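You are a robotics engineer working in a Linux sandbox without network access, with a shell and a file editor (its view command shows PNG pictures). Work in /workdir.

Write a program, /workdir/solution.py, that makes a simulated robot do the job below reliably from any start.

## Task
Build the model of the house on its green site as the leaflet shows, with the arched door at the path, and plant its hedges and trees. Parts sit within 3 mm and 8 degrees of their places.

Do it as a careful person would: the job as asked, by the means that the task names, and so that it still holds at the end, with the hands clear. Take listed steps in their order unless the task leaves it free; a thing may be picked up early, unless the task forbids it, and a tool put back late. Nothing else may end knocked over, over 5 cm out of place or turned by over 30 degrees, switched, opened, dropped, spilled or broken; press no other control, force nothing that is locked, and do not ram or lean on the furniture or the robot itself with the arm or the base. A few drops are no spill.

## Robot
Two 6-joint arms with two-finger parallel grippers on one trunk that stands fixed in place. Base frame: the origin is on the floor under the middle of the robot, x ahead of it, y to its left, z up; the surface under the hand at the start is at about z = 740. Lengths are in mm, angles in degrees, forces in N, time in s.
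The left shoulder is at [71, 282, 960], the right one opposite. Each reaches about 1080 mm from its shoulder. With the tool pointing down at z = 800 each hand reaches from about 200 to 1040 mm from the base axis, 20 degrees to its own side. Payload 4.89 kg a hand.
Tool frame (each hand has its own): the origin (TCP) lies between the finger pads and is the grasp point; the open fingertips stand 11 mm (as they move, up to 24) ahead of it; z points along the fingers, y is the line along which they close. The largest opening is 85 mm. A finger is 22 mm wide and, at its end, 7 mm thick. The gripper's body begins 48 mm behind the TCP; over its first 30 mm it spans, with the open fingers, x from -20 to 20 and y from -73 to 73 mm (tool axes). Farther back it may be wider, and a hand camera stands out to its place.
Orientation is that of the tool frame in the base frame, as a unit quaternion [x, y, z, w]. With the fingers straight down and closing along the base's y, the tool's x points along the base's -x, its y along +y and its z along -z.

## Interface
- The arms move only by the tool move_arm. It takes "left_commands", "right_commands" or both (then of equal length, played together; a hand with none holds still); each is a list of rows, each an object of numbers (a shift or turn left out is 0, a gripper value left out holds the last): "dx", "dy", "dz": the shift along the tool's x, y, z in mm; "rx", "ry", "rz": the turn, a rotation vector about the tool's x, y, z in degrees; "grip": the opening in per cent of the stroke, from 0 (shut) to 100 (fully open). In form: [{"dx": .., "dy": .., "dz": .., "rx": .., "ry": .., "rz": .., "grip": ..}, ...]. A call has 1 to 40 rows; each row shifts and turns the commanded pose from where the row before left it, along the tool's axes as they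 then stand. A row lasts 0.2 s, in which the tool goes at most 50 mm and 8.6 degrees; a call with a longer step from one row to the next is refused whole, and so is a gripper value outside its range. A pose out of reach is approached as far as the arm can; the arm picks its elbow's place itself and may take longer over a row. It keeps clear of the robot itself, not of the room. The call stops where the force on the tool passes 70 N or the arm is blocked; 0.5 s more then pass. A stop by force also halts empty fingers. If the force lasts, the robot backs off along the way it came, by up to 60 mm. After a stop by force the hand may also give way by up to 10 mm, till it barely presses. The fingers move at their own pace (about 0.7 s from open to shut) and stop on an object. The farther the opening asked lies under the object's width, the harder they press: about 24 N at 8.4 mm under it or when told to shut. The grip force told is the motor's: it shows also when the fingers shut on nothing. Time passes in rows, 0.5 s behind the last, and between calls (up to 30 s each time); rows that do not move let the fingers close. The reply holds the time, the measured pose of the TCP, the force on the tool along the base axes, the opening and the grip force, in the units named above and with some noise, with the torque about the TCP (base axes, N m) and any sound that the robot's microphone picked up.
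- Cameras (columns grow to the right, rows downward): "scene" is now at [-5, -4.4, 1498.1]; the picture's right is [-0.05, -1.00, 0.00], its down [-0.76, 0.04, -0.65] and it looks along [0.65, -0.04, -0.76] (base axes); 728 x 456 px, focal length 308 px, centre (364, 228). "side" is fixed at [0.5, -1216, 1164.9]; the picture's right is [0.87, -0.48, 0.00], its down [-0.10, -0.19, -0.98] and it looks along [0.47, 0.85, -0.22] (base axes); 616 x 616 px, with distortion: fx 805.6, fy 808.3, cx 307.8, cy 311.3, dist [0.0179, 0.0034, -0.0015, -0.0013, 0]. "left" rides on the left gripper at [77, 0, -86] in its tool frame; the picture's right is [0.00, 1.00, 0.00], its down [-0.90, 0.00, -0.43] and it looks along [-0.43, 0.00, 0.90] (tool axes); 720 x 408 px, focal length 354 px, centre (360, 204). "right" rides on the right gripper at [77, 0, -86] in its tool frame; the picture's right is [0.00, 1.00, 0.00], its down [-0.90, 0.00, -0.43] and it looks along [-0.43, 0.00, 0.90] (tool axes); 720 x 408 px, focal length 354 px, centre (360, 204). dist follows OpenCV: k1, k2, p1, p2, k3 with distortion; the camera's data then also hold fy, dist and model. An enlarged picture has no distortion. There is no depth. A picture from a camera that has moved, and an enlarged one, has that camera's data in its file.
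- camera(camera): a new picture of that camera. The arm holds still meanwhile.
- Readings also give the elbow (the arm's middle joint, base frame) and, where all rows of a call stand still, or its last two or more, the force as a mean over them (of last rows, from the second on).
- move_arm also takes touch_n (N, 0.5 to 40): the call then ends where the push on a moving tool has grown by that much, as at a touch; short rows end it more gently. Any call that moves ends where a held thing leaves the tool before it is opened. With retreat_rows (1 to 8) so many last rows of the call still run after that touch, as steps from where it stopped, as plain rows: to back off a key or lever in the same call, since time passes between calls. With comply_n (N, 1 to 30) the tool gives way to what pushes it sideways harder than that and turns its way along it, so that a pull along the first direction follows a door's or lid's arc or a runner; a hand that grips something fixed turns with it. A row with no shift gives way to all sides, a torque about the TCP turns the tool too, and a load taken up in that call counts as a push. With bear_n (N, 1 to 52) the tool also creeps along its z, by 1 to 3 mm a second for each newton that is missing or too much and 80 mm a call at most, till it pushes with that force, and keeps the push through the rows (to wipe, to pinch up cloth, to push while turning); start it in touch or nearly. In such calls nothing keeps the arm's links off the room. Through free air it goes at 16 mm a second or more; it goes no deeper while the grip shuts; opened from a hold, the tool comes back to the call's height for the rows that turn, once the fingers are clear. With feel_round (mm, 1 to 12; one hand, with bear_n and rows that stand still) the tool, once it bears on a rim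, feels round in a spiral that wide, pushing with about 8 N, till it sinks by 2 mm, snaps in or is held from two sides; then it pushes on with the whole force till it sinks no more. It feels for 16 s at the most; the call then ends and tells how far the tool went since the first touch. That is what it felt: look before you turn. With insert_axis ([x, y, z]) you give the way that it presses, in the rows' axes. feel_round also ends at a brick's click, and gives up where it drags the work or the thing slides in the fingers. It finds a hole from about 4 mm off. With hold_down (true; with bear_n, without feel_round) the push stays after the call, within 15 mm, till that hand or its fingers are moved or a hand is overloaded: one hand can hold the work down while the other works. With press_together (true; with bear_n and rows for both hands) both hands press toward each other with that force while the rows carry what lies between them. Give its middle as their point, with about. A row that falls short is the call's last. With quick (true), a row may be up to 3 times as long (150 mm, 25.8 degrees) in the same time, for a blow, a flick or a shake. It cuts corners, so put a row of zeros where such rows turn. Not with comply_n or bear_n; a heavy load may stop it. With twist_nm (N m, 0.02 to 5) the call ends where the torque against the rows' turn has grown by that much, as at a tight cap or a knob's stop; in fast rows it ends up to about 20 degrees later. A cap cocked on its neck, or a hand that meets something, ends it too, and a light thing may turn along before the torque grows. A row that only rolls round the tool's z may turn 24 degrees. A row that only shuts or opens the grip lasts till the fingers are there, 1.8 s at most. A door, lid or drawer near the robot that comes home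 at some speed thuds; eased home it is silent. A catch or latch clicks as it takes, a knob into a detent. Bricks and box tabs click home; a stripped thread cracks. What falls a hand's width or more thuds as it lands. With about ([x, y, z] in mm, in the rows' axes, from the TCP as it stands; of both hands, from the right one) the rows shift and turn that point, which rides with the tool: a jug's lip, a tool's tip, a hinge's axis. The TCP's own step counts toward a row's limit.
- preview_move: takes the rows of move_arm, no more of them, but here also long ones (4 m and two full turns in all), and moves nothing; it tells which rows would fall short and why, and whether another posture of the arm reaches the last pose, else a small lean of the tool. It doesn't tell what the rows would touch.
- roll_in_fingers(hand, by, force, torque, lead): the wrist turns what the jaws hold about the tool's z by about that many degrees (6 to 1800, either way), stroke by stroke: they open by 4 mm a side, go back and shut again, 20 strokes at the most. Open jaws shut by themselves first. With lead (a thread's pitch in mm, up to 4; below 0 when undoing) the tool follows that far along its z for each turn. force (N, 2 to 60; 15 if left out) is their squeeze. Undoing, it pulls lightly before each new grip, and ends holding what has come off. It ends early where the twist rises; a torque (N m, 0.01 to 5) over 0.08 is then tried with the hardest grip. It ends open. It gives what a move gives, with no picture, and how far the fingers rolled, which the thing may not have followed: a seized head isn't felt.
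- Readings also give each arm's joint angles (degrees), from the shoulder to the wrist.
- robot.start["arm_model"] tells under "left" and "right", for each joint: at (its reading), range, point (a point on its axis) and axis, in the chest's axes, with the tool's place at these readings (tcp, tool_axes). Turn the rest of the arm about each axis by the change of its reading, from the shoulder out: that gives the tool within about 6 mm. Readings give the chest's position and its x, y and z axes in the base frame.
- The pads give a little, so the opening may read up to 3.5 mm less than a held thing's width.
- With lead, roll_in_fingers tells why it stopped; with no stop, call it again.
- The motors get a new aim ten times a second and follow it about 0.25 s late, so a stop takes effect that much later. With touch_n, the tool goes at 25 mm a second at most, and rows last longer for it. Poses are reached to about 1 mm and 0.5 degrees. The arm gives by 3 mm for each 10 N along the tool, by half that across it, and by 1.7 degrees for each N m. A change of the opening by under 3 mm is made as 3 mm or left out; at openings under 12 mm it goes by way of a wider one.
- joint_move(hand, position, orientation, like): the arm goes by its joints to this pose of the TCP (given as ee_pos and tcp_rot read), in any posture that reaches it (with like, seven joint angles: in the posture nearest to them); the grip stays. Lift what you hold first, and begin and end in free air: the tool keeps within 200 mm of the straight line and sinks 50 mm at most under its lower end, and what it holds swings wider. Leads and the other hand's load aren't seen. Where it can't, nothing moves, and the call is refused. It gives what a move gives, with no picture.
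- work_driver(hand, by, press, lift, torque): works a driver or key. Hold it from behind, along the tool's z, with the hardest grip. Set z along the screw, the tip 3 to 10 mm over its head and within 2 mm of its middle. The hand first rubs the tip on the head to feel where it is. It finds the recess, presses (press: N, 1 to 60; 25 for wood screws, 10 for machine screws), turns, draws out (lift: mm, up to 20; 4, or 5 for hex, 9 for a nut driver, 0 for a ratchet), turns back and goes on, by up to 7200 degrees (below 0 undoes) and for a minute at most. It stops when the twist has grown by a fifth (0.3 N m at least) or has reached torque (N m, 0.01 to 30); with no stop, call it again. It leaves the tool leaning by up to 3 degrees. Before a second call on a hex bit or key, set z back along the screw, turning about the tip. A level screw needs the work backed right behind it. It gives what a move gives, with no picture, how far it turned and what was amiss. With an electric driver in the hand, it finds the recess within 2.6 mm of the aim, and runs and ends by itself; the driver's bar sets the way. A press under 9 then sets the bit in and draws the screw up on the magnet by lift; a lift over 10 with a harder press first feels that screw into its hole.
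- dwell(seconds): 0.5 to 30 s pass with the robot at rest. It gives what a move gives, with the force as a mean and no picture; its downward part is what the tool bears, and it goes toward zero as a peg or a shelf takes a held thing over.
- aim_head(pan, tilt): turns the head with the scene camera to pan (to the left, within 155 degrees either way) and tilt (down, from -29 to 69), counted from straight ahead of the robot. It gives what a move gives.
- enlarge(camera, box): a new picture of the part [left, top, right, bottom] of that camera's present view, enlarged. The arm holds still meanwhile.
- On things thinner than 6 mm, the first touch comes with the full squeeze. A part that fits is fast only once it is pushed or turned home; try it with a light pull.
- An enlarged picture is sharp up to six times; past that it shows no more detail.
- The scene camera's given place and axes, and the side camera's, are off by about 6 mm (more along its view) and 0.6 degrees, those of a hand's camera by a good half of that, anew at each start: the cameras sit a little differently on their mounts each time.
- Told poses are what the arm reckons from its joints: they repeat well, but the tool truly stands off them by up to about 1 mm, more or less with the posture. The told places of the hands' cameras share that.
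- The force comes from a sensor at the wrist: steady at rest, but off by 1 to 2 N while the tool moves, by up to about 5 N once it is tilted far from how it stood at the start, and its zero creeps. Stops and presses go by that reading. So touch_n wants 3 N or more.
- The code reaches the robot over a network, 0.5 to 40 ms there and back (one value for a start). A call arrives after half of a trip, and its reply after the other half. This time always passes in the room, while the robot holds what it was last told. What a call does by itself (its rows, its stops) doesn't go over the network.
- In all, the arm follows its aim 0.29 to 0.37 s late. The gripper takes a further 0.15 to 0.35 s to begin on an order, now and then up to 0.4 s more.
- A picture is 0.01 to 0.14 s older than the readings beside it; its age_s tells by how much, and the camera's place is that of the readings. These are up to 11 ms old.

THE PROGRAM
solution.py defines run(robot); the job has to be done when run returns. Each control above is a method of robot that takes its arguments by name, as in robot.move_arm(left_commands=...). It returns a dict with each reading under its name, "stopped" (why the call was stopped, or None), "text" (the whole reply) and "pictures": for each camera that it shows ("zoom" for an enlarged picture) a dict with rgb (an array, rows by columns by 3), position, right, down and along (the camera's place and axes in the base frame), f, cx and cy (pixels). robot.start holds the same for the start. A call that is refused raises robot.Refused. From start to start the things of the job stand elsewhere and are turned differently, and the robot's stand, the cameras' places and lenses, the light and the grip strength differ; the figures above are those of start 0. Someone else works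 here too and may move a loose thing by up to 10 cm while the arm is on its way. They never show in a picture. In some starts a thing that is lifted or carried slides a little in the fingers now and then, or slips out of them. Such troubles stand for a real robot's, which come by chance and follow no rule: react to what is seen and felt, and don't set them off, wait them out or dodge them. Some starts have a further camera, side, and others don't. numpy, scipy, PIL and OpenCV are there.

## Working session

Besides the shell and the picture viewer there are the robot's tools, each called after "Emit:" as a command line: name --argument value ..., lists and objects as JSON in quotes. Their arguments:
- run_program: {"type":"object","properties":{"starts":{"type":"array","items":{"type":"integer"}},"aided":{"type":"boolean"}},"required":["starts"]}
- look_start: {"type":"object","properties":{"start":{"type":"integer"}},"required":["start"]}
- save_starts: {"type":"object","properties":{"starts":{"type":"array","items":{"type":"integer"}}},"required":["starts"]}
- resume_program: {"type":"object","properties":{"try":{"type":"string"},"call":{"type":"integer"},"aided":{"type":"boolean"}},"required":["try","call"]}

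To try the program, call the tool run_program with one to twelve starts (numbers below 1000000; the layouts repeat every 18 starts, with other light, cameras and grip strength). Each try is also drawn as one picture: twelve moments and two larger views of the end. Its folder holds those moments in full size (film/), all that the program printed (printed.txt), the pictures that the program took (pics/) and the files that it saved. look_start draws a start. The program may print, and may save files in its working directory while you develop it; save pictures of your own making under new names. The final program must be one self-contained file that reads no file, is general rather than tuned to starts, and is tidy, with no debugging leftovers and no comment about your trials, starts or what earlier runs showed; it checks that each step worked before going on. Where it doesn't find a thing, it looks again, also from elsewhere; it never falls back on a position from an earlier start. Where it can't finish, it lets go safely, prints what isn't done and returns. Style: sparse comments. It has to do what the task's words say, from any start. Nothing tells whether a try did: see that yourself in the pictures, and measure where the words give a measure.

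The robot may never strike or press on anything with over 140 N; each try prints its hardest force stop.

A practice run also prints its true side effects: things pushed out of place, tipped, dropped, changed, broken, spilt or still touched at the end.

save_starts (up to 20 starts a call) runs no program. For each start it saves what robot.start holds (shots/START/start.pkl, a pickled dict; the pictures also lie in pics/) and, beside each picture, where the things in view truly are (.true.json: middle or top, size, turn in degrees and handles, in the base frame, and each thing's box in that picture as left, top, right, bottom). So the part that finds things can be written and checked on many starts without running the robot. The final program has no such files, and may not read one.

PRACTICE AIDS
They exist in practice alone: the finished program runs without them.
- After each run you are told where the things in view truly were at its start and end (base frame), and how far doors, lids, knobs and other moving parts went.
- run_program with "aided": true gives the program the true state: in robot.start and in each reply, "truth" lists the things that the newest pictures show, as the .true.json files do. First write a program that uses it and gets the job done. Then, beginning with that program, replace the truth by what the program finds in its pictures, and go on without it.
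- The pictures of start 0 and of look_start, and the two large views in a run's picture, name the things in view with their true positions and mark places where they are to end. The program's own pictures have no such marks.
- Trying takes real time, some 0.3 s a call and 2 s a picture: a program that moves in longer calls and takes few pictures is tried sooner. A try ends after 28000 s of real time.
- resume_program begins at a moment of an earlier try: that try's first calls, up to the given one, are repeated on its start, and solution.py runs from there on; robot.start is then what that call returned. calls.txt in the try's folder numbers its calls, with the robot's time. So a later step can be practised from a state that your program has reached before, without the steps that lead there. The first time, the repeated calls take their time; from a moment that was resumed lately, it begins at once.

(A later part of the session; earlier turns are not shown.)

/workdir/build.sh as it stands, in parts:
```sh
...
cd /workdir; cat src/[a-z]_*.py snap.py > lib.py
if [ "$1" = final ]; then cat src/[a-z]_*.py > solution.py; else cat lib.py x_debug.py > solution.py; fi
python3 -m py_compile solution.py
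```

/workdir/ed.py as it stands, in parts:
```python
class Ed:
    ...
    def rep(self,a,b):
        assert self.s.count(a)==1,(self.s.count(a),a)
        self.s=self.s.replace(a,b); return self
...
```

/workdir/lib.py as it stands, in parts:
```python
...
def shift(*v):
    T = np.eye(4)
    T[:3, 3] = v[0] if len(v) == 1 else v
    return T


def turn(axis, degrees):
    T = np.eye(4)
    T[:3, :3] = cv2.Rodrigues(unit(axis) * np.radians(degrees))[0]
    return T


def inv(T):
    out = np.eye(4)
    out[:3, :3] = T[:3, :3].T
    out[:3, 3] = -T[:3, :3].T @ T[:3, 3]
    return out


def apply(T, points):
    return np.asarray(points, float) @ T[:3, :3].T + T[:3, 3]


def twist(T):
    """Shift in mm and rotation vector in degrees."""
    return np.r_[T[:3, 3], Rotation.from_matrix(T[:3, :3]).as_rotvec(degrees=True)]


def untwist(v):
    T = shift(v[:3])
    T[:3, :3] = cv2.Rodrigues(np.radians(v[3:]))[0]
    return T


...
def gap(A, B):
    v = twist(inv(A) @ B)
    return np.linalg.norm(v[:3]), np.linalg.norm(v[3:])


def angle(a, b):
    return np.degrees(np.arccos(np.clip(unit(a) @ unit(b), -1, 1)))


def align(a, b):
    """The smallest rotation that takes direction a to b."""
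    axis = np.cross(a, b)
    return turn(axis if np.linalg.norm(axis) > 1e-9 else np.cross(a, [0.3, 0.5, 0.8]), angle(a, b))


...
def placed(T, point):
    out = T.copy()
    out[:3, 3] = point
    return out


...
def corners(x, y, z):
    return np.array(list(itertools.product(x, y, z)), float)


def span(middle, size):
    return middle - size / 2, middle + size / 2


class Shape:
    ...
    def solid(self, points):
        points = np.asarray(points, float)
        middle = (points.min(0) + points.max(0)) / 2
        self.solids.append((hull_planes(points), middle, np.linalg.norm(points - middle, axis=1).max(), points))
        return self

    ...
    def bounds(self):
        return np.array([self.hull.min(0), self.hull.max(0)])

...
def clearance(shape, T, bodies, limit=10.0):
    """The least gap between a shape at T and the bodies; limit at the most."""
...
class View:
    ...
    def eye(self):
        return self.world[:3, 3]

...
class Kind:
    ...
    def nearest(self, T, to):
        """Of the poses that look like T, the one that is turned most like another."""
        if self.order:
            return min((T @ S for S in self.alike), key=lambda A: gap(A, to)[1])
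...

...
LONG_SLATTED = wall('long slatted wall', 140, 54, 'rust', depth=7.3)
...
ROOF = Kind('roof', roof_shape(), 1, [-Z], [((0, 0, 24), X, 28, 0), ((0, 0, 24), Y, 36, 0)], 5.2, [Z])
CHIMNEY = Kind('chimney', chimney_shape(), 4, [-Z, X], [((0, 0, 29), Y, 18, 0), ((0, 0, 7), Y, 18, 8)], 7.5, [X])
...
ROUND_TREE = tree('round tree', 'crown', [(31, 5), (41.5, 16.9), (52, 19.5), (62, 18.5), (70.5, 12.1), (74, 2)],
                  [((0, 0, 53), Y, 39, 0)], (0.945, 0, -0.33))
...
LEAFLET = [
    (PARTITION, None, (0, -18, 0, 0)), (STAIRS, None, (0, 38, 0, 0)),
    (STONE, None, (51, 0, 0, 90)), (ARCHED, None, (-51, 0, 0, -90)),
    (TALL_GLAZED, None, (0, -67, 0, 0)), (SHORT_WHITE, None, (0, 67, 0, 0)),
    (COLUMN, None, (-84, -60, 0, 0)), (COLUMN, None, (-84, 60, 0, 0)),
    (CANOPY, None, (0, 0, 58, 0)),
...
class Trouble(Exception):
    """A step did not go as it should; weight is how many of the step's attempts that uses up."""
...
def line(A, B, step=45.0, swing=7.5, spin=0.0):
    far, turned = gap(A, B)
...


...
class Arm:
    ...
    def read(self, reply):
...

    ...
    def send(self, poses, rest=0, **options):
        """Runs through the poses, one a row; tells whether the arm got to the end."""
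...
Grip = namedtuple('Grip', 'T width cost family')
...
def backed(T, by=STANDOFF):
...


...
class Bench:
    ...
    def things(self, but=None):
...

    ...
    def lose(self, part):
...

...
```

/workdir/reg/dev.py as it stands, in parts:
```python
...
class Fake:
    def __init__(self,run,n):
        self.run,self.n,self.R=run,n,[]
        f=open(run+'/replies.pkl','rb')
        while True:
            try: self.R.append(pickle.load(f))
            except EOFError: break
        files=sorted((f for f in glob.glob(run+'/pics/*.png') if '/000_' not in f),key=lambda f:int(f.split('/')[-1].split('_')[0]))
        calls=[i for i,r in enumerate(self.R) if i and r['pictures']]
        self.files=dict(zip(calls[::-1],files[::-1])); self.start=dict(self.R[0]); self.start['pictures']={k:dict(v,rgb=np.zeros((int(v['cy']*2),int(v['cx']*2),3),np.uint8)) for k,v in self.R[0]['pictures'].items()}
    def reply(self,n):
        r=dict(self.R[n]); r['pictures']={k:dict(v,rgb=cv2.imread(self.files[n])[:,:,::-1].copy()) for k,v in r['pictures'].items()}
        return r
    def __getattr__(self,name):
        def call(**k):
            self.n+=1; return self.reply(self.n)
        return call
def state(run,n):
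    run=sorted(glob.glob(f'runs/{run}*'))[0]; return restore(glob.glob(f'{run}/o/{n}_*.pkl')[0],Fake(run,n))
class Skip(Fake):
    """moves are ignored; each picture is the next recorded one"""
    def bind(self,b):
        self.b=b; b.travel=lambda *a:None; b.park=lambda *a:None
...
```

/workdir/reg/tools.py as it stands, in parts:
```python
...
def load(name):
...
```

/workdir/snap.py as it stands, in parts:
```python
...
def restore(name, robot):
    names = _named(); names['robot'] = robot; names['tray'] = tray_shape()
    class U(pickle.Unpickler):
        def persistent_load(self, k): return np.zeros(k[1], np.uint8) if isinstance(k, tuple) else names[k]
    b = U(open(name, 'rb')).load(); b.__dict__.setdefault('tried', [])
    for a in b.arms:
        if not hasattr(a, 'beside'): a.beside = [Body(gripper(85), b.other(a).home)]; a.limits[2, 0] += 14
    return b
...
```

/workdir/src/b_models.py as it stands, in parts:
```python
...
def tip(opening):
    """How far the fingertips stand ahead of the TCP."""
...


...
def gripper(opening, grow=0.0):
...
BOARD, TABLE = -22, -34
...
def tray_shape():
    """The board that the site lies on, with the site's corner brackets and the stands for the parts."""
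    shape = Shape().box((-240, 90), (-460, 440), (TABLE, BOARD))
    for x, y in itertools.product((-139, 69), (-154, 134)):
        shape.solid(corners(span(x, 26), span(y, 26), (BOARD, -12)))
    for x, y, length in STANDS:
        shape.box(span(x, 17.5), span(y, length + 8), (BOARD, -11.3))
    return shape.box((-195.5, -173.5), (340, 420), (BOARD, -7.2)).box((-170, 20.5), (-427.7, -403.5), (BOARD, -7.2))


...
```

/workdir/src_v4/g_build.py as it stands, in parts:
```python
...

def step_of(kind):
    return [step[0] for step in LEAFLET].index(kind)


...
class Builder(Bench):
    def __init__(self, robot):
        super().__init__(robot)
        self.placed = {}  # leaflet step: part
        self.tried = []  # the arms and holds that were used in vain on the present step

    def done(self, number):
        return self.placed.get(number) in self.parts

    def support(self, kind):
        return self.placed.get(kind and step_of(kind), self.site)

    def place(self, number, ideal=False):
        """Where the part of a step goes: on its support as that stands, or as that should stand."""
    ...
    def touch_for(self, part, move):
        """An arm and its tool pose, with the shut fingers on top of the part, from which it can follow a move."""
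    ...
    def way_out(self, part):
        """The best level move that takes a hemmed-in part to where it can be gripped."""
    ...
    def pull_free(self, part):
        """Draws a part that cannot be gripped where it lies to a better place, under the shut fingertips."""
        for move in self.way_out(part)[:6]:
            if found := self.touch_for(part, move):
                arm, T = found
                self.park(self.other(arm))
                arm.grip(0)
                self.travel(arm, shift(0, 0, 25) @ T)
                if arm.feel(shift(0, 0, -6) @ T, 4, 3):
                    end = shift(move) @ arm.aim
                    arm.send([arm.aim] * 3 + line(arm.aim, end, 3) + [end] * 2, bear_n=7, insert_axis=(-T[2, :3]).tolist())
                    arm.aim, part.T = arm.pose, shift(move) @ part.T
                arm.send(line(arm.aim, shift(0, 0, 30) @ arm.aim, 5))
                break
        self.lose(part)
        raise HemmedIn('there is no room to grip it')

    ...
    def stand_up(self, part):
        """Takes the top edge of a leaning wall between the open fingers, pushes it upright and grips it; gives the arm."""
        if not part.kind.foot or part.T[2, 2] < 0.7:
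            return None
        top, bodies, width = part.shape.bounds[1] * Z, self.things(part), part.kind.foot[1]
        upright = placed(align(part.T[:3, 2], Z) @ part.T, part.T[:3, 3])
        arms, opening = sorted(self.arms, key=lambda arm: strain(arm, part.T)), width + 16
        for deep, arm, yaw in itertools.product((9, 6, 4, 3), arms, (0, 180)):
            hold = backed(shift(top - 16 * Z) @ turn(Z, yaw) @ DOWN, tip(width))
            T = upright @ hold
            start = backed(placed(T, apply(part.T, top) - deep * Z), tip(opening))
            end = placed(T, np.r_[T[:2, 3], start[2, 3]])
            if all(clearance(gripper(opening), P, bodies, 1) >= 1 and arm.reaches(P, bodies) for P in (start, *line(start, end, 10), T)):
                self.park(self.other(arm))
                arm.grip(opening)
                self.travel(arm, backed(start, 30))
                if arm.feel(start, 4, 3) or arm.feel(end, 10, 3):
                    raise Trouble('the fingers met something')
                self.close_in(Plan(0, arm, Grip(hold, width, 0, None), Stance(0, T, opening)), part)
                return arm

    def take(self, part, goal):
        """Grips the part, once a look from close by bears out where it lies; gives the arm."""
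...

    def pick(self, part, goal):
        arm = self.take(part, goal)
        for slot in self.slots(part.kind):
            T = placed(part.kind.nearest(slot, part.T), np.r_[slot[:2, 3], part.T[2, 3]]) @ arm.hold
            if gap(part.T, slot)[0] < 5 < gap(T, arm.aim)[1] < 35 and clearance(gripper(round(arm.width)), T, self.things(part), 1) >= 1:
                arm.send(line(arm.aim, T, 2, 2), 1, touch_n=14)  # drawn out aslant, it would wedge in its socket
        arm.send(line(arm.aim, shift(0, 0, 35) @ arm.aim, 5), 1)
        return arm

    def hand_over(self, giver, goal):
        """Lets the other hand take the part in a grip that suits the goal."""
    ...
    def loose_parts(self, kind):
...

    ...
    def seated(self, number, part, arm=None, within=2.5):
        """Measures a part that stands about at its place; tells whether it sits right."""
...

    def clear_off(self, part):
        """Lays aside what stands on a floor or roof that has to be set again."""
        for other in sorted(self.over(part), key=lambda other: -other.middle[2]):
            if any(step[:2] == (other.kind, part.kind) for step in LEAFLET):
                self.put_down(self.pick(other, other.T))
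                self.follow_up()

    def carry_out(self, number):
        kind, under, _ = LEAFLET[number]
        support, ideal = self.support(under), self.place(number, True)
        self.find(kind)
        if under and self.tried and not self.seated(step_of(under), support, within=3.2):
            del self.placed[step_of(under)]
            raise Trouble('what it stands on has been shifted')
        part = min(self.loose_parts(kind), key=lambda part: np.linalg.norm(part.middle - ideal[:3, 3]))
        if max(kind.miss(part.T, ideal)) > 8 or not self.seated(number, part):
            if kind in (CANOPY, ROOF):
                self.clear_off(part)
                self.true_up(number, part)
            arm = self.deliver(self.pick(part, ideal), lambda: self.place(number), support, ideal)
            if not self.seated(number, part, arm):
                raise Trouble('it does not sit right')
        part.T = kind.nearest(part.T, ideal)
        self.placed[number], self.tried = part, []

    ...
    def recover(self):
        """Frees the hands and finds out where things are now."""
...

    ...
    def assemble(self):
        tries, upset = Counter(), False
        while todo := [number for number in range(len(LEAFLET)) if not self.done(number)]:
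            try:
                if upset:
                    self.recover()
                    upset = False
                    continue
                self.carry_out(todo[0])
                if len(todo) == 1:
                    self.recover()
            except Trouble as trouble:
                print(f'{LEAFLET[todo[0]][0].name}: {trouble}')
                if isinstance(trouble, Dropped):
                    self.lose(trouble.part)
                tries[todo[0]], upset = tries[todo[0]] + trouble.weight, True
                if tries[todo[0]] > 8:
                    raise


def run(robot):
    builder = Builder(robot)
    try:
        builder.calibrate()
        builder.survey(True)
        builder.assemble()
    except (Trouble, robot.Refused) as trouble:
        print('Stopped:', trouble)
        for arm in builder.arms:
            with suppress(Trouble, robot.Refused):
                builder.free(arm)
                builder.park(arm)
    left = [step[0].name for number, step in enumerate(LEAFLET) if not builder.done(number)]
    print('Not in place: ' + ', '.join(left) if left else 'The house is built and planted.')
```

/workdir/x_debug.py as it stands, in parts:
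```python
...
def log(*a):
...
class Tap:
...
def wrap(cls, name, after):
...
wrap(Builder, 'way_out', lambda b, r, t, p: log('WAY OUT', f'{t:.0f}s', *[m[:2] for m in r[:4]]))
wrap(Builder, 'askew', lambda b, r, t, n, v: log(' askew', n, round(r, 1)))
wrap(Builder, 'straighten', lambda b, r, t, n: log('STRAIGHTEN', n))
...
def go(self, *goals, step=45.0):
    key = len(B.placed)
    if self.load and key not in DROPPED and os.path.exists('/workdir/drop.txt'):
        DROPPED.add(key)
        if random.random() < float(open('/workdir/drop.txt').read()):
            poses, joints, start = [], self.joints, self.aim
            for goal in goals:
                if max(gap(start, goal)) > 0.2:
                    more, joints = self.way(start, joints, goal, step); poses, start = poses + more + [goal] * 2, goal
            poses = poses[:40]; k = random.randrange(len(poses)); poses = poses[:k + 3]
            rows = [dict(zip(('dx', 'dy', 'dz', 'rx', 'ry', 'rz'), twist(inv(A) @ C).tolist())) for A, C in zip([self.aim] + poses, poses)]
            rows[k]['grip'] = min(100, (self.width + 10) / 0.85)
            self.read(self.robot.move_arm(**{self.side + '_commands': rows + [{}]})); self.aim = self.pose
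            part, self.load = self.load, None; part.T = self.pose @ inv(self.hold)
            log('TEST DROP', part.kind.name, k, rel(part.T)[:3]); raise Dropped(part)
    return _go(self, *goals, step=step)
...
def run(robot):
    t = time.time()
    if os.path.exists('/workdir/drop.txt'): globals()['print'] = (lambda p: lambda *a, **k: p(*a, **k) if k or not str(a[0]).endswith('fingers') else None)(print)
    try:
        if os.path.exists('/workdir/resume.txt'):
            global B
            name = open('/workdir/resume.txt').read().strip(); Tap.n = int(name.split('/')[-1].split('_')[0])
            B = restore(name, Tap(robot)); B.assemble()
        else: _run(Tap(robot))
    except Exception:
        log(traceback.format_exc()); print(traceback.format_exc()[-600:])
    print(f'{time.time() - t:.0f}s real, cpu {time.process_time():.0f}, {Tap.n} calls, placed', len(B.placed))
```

View /workdir/v/a.jpg

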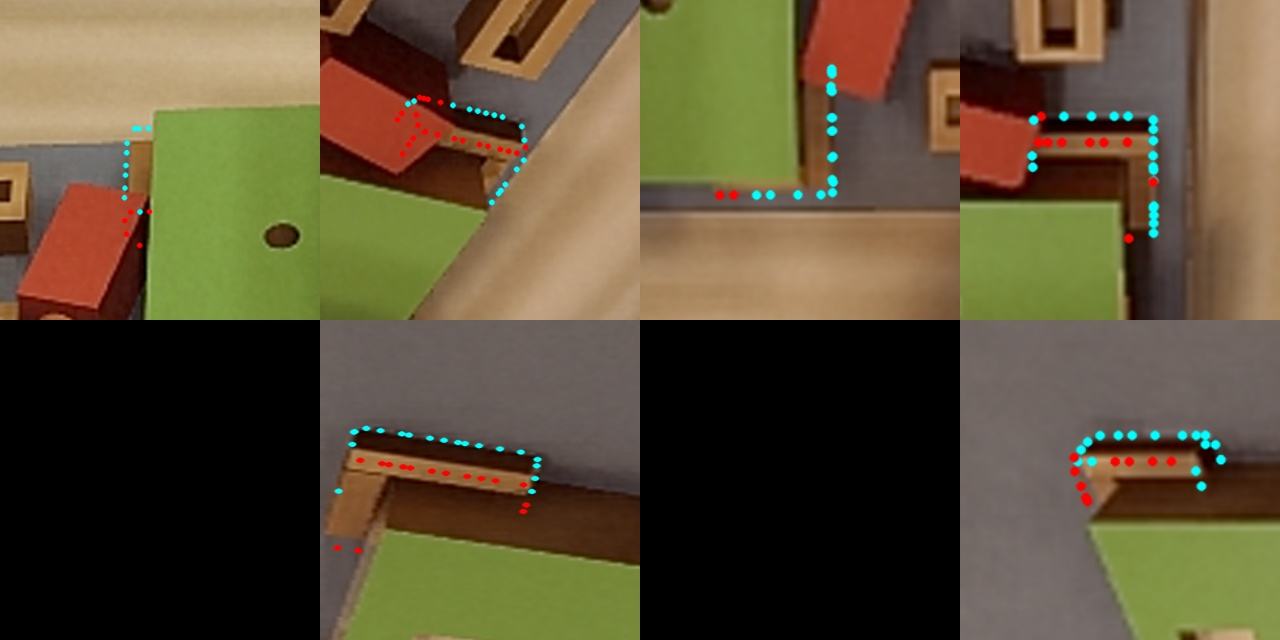

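```bash
cd /workdir; python3 - <<'E'
from ed import Ed
with Ed('src/b_models.py') as e:
    e.rep('''((-139, 69), (-154, 134)):
        shape.solid(corners(span(x, 26), span(y, 26), (BOARD, -12)))''','''((-139.5, 69.5), (-154.5, 134.5)):
        shape.solid(corners(span(x, 25), span(y, 25), (BOARD, -16)))''')
with Ed('src/g_build.py') as e:
    e.rep('''        self.tried = []  # the arms and holds that were used in vain on the present step
''','''        self.tried = []  # the arms and holds that were used in vain on the present step
        self.pulls = []  # from where, and which way, hemmed-in parts were drawn
''')
    e.rep('''        return self.placed.get(number) in self.parts

''','''        return self.placed.get(number) in self.parts

    def to_do(self):
        return [number for number in range(len(LEAFLET)) if not self.done(number)]

''')
    e.rep('''        for move in self.way_out(part)[:6]:
            if found := self.touch_for(part, move):
                arm, T = found
''','''        def in_vain(move):
            return sum(np.linalg.norm(part.middle - start) < 12 and angle(move, way) < 20 for start, way in self.pulls)

        for move in sorted(self.way_out(part), key=in_vain)[:6]:
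            if found := self.touch_for(part, move):
                arm, T = found
                self.pulls.append((part.middle, move))
''')
    e.rep('''        """Takes the top edge of a leaning wall between the open fingers, pushes it upright and grips it; gives the arm."""
        if not part.kind.foot or part.T[2, 2] < 0.7:
            return None
        top, bodies, width = part.shape.bounds[1] * Z, self.things(part), part.kind.foot[1]
        upright = placed(align(part.T[:3, 2], Z) @ part.T, part.T[:3, 3])
''','''        """Takes the upper edge of a leaning wall between the open fingers, pushes it upright and grips it; gives the arm."""
        if not part.kind.foot or abs(part.T[2, 2]) < 0.5:
            return None
        top, bodies, width = part.shape.bounds[1] * Z, self.things(part), part.kind.foot[1]
        flip = part.kind.twins[0] if part.T[2, 2] < 0 else np.eye(4)
        aslant = part.T @ flip
        upright = placed(align(aslant[:3, 2], Z) @ aslant, aslant[:3, 3])
''')
    e.rep('''            start = backed(placed(T, apply(part.T, top) - deep * Z), tip(opening))
            end = placed(T, np.r_[T[:2, 3], start[2, 3]])
''','''            start = backed(placed(T, apply(aslant, top) - deep * Z - aslant[:3, 2] * (5, 5, 0)), tip(opening))
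            end = placed(T, np.r_[T[:2, 3], start[2, 3]])
            if clearance(gripper(opening), start, [part], 0.5) < 0.5:
                continue
''')
    e.rep("Grip(hold, width, 0, None)","Grip(flip @ hold, width, 0, None)")
    e.rep('''    def clear_off(self, part):''','''    def confirm(self, kind, within):
        """Checks that the floor or the roof has not been shifted since it was set."""
        if not self.seated(step_of(kind), self.support(kind), within=within):
            del self.placed[step_of(kind)]
            raise Trouble(f'the {kind.name} has been shifted')

    def clear_off(self, part):''')
    e.rep('''        if under and self.tried and not self.seated(step_of(under), support, within=3.2):
            del self.placed[step_of(under)]
            raise Trouble('what it stands on has been shifted')
''','''        if under and self.tried:
            self.confirm(under, 3.2)
''')
    e.rep('''        while todo := [number for number in range(len(LEAFLET)) if not self.done(number)]:
            try:
                if upset:
                    self.recover()
                    upset = False
                    continue
                self.carry_out(todo[0])
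                if len(todo) == 1:
                    self.recover()
            except Trouble as trouble:
                print(f'{LEAFLET[todo[0]][0].name}: {trouble}')
                if isinstance(trouble, Dropped):
                    self.lose(trouble.part)
                tries[todo[0]], upset = tries[todo[0]] + trouble.weight, True
                if tries[todo[0]] > 8:
                    raise
''','''        while True:
            number = min(self.to_do(), default=None)
            try:
                if number is not None and not upset:
                    self.carry_out(number)
                    continue
                self.recover()
                upset = False
                if not self.to_do():
                    return self.confirm(ROOF, 2.5)  # it rides on both storeys, so any push on them shows
            except Trouble as trouble:
                print('last look:' if number is None else LEAFLET[number][0].name + ':', trouble)
                if isinstance(trouble, Dropped):
                    self.lose(trouble.part)
                tries[number], upset = tries[number] + trouble.weight, True
                if tries[number] > 8:
                    raise
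''')
    e.rep("left = [step[0].name for number, step in enumerate(LEAFLET) if not builder.done(number)]","left = [LEAFLET[number][0].name for number in builder.to_do()]")
with Ed('snap.py') as e:
    e.rep("b.__dict__.setdefault('tried', [])","b.__dict__.setdefault('tried', []); b.__dict__.setdefault('pulls', [])")
with Ed('x_debug.py') as e:
    e.rep("name = open('/workdir/resume.txt').read().strip(); Tap.n","name = min(open('/workdir/resume.txt').read().split('\\n')[:-1], key=lambda l: abs(float(l.split()[1]) - robot.start['clock'])).split()[0]; Tap.n")
    e.rep("poses = poses[:40]; k","poses = poses[:39]; k")
E
./build.sh; W=150 ./lg.sh 037_start609 684 699 | sed 's/array//g'; grep -E "^(843) " runs/037_start609/calls.txt; grep -E "^(774) " runs/037_start602/calls.txt; grep -E "^(580) " runs/037_start610/calls.txt
cat > t31.py <<'E'
from dev import *
b=state('037_start602',774); part=b.loose_parts(LONG_SLATTED)[0]
class Stop(Exception): pass
def tr(arm,T): print(arm.side,twist(inv(b.site.T)@T)); raise Stop
b.travel=tr; b.park=lambda a:None
for a in b.arms: a.grip=lambda o:None
T0=part.T.copy()
for T in (T0,T0@part.kind.twins[0]):
    part.T=T
    try: print(b.stand_up(part))
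    except Stop: pass
print(twist(inv(b.site.T)@T0), apply(inv(b.site.T)@T0,Z*54))
b=state('037_start610',580); part=b.loose_parts(CHIMNEY)[0]; w=b.way_out(part); print(w); print(b.touch_for(part,w[0]) is not None)
E
python3 t31.py
```

```text
[684] send l 8 miss [0.1 -0.5 0.2] [0.1 -0.2 -0.1] F [2.4 0.9 -0.6] T [-15 29 -18] w 85.2 
[684] HUNT 59s round tree missing 0 (([2.1, 107.5, 14.6]), 77, '')
[687] SURVEY 2s missing []
[687] STEP 16 round tree
[687] relay 0s left 9.2 [0. 3.6 39.5] w39 stance 0.0 t32 o55 [-115.8 -236.8 50.4]
[687] plan 15s right 18.0 [-4.3 0. 54.2] w39 stance 5.4 t28 o63
[688] send r 19 miss [-0.3 -0.3 -0.4] [0.2 0.3 -0.] F [-0.2 -0.5 0.4] T [12 -4 3] w 85.2 
[691] inspect 3s [-4.4 142.9 5.8 75.1 14.6 -0.7] 
[691] relay 0s left 9.2 [0. 3.6 39.5] w39 stance 0.0 t32 o55 [-115.8 -236.8 50.4]
[691] plan 15s right 17.3 [-4.3 0. 54.2] w39 stance 4.7 t28 o63
[692] grip 63 63.2 [-0.3 -0.7 0.5] 
[693] send r 3 miss [-0.8 0.1 -0.] [-0.2 -0.1 0.1] F [-0.6 -0.2 -0.1] T [3 -10 5] w 63.2 
[694] send r 16 6 miss [0. -0.4 -0.8] [-0.2 -0.1 0.1] F [-1. 0.5 -0.3] T [-6 -15 8] w 63.2 
[695] send r 1 miss [-0.1 -0.4 -0.9] [-0.2 -0.1 0.1] F [-1.1 0.3 -0.1] T [-4 -15 8] w 63.2 
[696] grip 0 37.6 [-0.9 0.3 -0.6] 
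[697] send r 8 miss [0.1 -0.1 -1.3] [-0.2 -0.1 0.1] F [-0.9 0. -0.9] T [1 -13 6] w 37.6 
[697] relay 0s left 12.2 [0. 0. 46.] w39 stance 0.0 t32 o55 [-120. -232.9 56.8]
[699] send r 69 miss [-0.1 -0.6 -1.1] [0.1 0. -0.2] F [0.5 0.7 0.5] T [-28 9 9] w 37.6 
843 1720.8 s move_arm
774 2482.3 s enlarge
580 1117.6 s enlarge
None
None
[ 53.5  166.36 -21.52  46.37   0.05  -0.17] [ 53.48 127.28  15.74]
[array([-126.,    0.,    0.]), array([-78.,   0.,   0.]), array([-48.,   0.,   0.]), array([-30.,   0.,   0.]), array([-18.,   0.,   0.])]
True
```

```bash
cd /workdir; python3 - <<'E'
from ed import Ed
with Ed('src/g_build.py') as e:
    e.rep('''        top, bodies, width = part.shape.bounds[1] * Z, self.things(part), part.kind.foot[1]
''','''        bodies, width = self.things(part), part.kind.foot[1]
''')
    e.rep('''        for deep, arm, yaw in itertools.product((9, 6, 4, 3), arms, (0, 180)):
''','''        for along, deep, arm, yaw in itertools.product((0, -0.3, 0.3, -0.6, 0.6), (9, 6, 4, 3), arms, (0, 180)):
            top = part.shape.bounds[1] * (along, 0, 1)
''')
    e.rep('''        arm = self.take(part, goal)
        for slot in self.slots(part.kind):
            T = placed(part.kind.nearest(slot, part.T), np.r_[slot[:2, 3], part.T[2, 3]]) @ arm.hold
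            if gap(part.T, slot)[0] < 5 < gap(T, arm.aim)[1] < 35 and clearance(gripper(round(arm.width)), T, self.things(part), 1) >= 1:
                arm.send(line(arm.aim, T, 2, 2), 1, touch_n=14)  # drawn out aslant, it would wedge in its socket
        arm.send(line(arm.aim, shift(0, 0, 35) @ arm.aim, 5), 1)
        return arm
''','''        arm = self.take(part, goal)
        slots = [slot for slot in self.slots(part.kind) if gap(part.T, slot)[0] < 5]
        for slot in slots:
            T = placed(part.kind.nearest(slot, part.T), np.r_[slot[:2, 3], part.T[2, 3]]) @ arm.hold
            if 5 < gap(T, arm.aim)[1] < 35 and clearance(gripper(round(arm.width)), T, self.things(part), 1) >= 1:
                arm.send(line(arm.aim, T, 2, 2), 1, touch_n=14)  # drawn out aslant, it would wedge in its socket
        arm.send(line(arm.aim, shift(LIFT if slots or part.T[2, 2] > 0.98 else self.way_up(arm)) @ arm.aim, 5), 1)
        return arm
''')
    e.rep('''    def pick(self, part, goal):
''','''    def way_up(self, arm):
        """The lift of a fallen part that keeps it and the hand clear of what overhangs them."""
        moving, bodies = ((arm.load.shape, arm.load.T), (gripper(round(arm.width)), arm.aim)), self.things(arm.load)

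        def clear(way):
            return min(clearance(shape, shift(way * s) @ T, bodies, 2) for shape, T in moving for s in (0.15, 0.3, 0.5, 0.75, 1))
        ways = [LIFT + apply(turn(Z, yaw), far * X) for far in (10, 20) for yaw in range(0, 360, 45)]
        return max([LIFT] + ways, key=lambda way: clear(way) - np.linalg.norm(way - LIFT) / 10)

    def pick(self, part, goal):
''')
    e.rep('''def step_of(kind):''','''LIFT = 35 * Z


def step_of(kind):''')
with Ed('x_debug.py') as e:
    e.rep("wrap(Builder, 'askew'","wrap(Builder, 'way_up', lambda b, r, t, a: log('WAY UP', r))\nwrap(Builder, 'askew'")
E
./build.sh; cat >> t31.py <<'E'
b=state('037_start609',688); part=b.loose_parts(ROUND_TREE); part=min(part,key=lambda p:p.T[2,2]); part.T=b.site.T@untwist(np.array([-4.4,142.9,5.8,75.1,14.6,-0.7]))
arm=b.arms[1]; arm.read(b.robot.R[696]); arm.aim=arm.pose; arm.load=part; print(b.way_up(arm))
E
python3 t31.py
```

```text
left [  74.49  130.85   60.96   -0.28 -179.99   -0.  ]
left [  74.49  130.85   60.96   -0.28 -179.99   -0.  ]
[ 53.5  166.36 -21.52  46.37   0.05  -0.17] [ 53.48 127.28  15.74]
[array([-126.,    0.,    0.]), array([-78.,   0.,   0.]), array([-48.,   0.,   0.]), array([-30.,   0.,   0.]), array([-18.,   0.,   0.])]
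True
[ 0.  0. 35.]
```

```bash
cd /workdir; cat > t32.py <<'E'
from dev import *
b=state('037_start609',688); part=b.loose_parts(ROUND_TREE); part=min(part,key=lambda p:p.T[2,2]); part.T=b.site.T@untwist(np.array([-4.4,142.9,5.8,75.1,14.6,-0.7]))
arm=b.arms[1]; arm.read(b.robot.R[696]); arm.aim=arm.pose; arm.load=part
print(twist(inv(b.site.T)@arm.aim), apply(inv(b.site.T)@part.T,Z*53))
for z in (0,5,10,17,26,35,45):
    print(z,[(getattr(getattr(o,'kind',0),'name','x'),w,round(c,1)) for o in b.things(part) for w,(sh,T) in enumerate(((part.shape,part.T),(gripper(38),arm.aim))) if (c:=clearance(sh,shift(0,0,z)@T,[o],6))<6])
E
python3 t32.py
```

```text
[   3.45  100.6    33.64  122.17 -101.34   31.31] [ 5.07 92.24 18.17]
0 [('site', 0, np.float64(-0.7)), ('short white wall', 0, np.float64(1.3)), ('round tree', 0, np.float64(-18.3)), ('round tree', 1, np.float64(-0.1))]
5 [('site', 0, np.float64(4.3)), ('short white wall', 0, np.float64(1.4)), ('round tree', 0, np.float64(-13.6)), ('round tree', 1, np.float64(-0.1))]
10 [('short white wall', 0, np.float64(1.4)), ('round tree', 0, np.float64(-10.0)), ('round tree', 1, np.float64(-0.1))]
17 [('short white wall', 0, np.float64(1.5)), ('short white wall', 1, np.float64(5.6)), ('round tree', 0, np.float64(-16.5)), ('round tree', 1, np.float64(2.3))]
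26 [('short slatted wall', 0, np.float64(5.3)), ('short white wall', 0, np.float64(1.6)), ('canopy floor', 0, np.float64(1.0)), ('canopy floor', 1, np.float64(4.9)), ('round tree', 0, np.float64(-11.6)), ('round tree', 1, np.float64(4.9))]
35 [('short slatted wall', 0, np.float64(1.8)), ('short white wall', 0, np.float64(1.8)), ('canopy floor', 0, np.float64(-3.8)), ('canopy floor', 1, np.float64(1.8)), ('round tree', 0, np.float64(-2.7))]
45 [('short slatted wall', 0, np.float64(1.4)), ('short white wall', 0, np.float64(2.1)), ('canopy floor', 0, np.float64(-4.5)), ('canopy floor', 1, np.float64(0.5))]
```

```bash
cd /workdir && ls && ls src && wc -l src/* && cat build.sh && cat t31.py
```

```text
__pycache__
build.sh
cal7.pkl
cal7b.pkl
col.py
colours.pkl
colours2.pkl
dev.py
dimfit.py
ed.py
end.py
ev.py
exp_base.py
explore_base.py
fit2.py
fit3.py
fit3h.py
fit_site.py
h0.txt
h1.txt
hreg.py
hset.pkl
hset.py
leaf.py
lean.py
lg.sh
lib.py
lib_old.py
m1.py
m2.py
m3.py
m4.py
mreg.py
ov.py
pics
reg
runs
s0.txt
s1.txt
shots
snap.py
solution.py
src
src_v1
src_v2
src_v3
src_v4
sreg.py
start0
t.py
t10.py
t11.py
t12.py
t13.py
t14.py
t15.py
t16.py
t17.py
t18.py
t19.py
t2.py
t20.py
t21.py
t22.py
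t23.py
t24.py
t25.py
t26.py
t27.py
t28.py
t29.py
t3.py
t30.py
t31.py
t32.py
t4.py
t5.py
t6.py
t7.py
t8.py
t9.py
tl.py
tools.py
v
x_collect.py
x_debug.py
a_core.py
b_models.py
b_parts.py
c_find.py
d_arms.py
e_plan.py
f_bench.py
g_build.py
   594 src/a_core.py
   156 src/b_models.py
    98 src/b_parts.py
   287 src/c_find.py
   209 src/d_arms.py
   166 src/e_plan.py
   342 src/f_bench.py
   515 src/g_build.py
  2367 total
#!/bin/bash
# build.sh: debug build; build.sh final: the plain program
cd /workdir; cat src/[a-z]_*.py snap.py > lib.py
if [ "$1" = final ]; then cat src/[a-z]_*.py > solution.py; else cat lib.py x_debug.py > solution.py; fi
python3 -m py_compile solution.py
from dev import *
b=state('037_start602',774); part=b.loose_parts(LONG_SLATTED)[0]
class Stop(Exception): pass
def tr(arm,T): print(arm.side,twist(inv(b.site.T)@T)); raise Stop
b.travel=tr; b.park=lambda a:None
for a in b.arms: a.grip=lambda o:None
T0=part.T.copy()
for T in (T0,T0@part.kind.twins[0]):
    part.T=T
    try: print(b.stand_up(part))
    except Stop: pass
print(twist(inv(b.site.T)@T0), apply(inv(b.site.T)@T0,Z*54))
b=state('037_start610',580); part=b.loose_parts(CHIMNEY)[0]; w=b.way_out(part); print(w); print(b.touch_for(part,w[0]) is not None)
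b=state('037_start609',688); part=b.loose_parts(ROUND_TREE); part=min(part,key=lambda p:p.T[2,2]); part.T=b.site.T@untwist(np.array([-4.4,142.9,5.8,75.1,14.6,-0.7]))
arm=b.arms[1]; arm.read(b.robot.R[696]); arm.aim=arm.pose; arm.load=part; print(b.way_up(arm))
```

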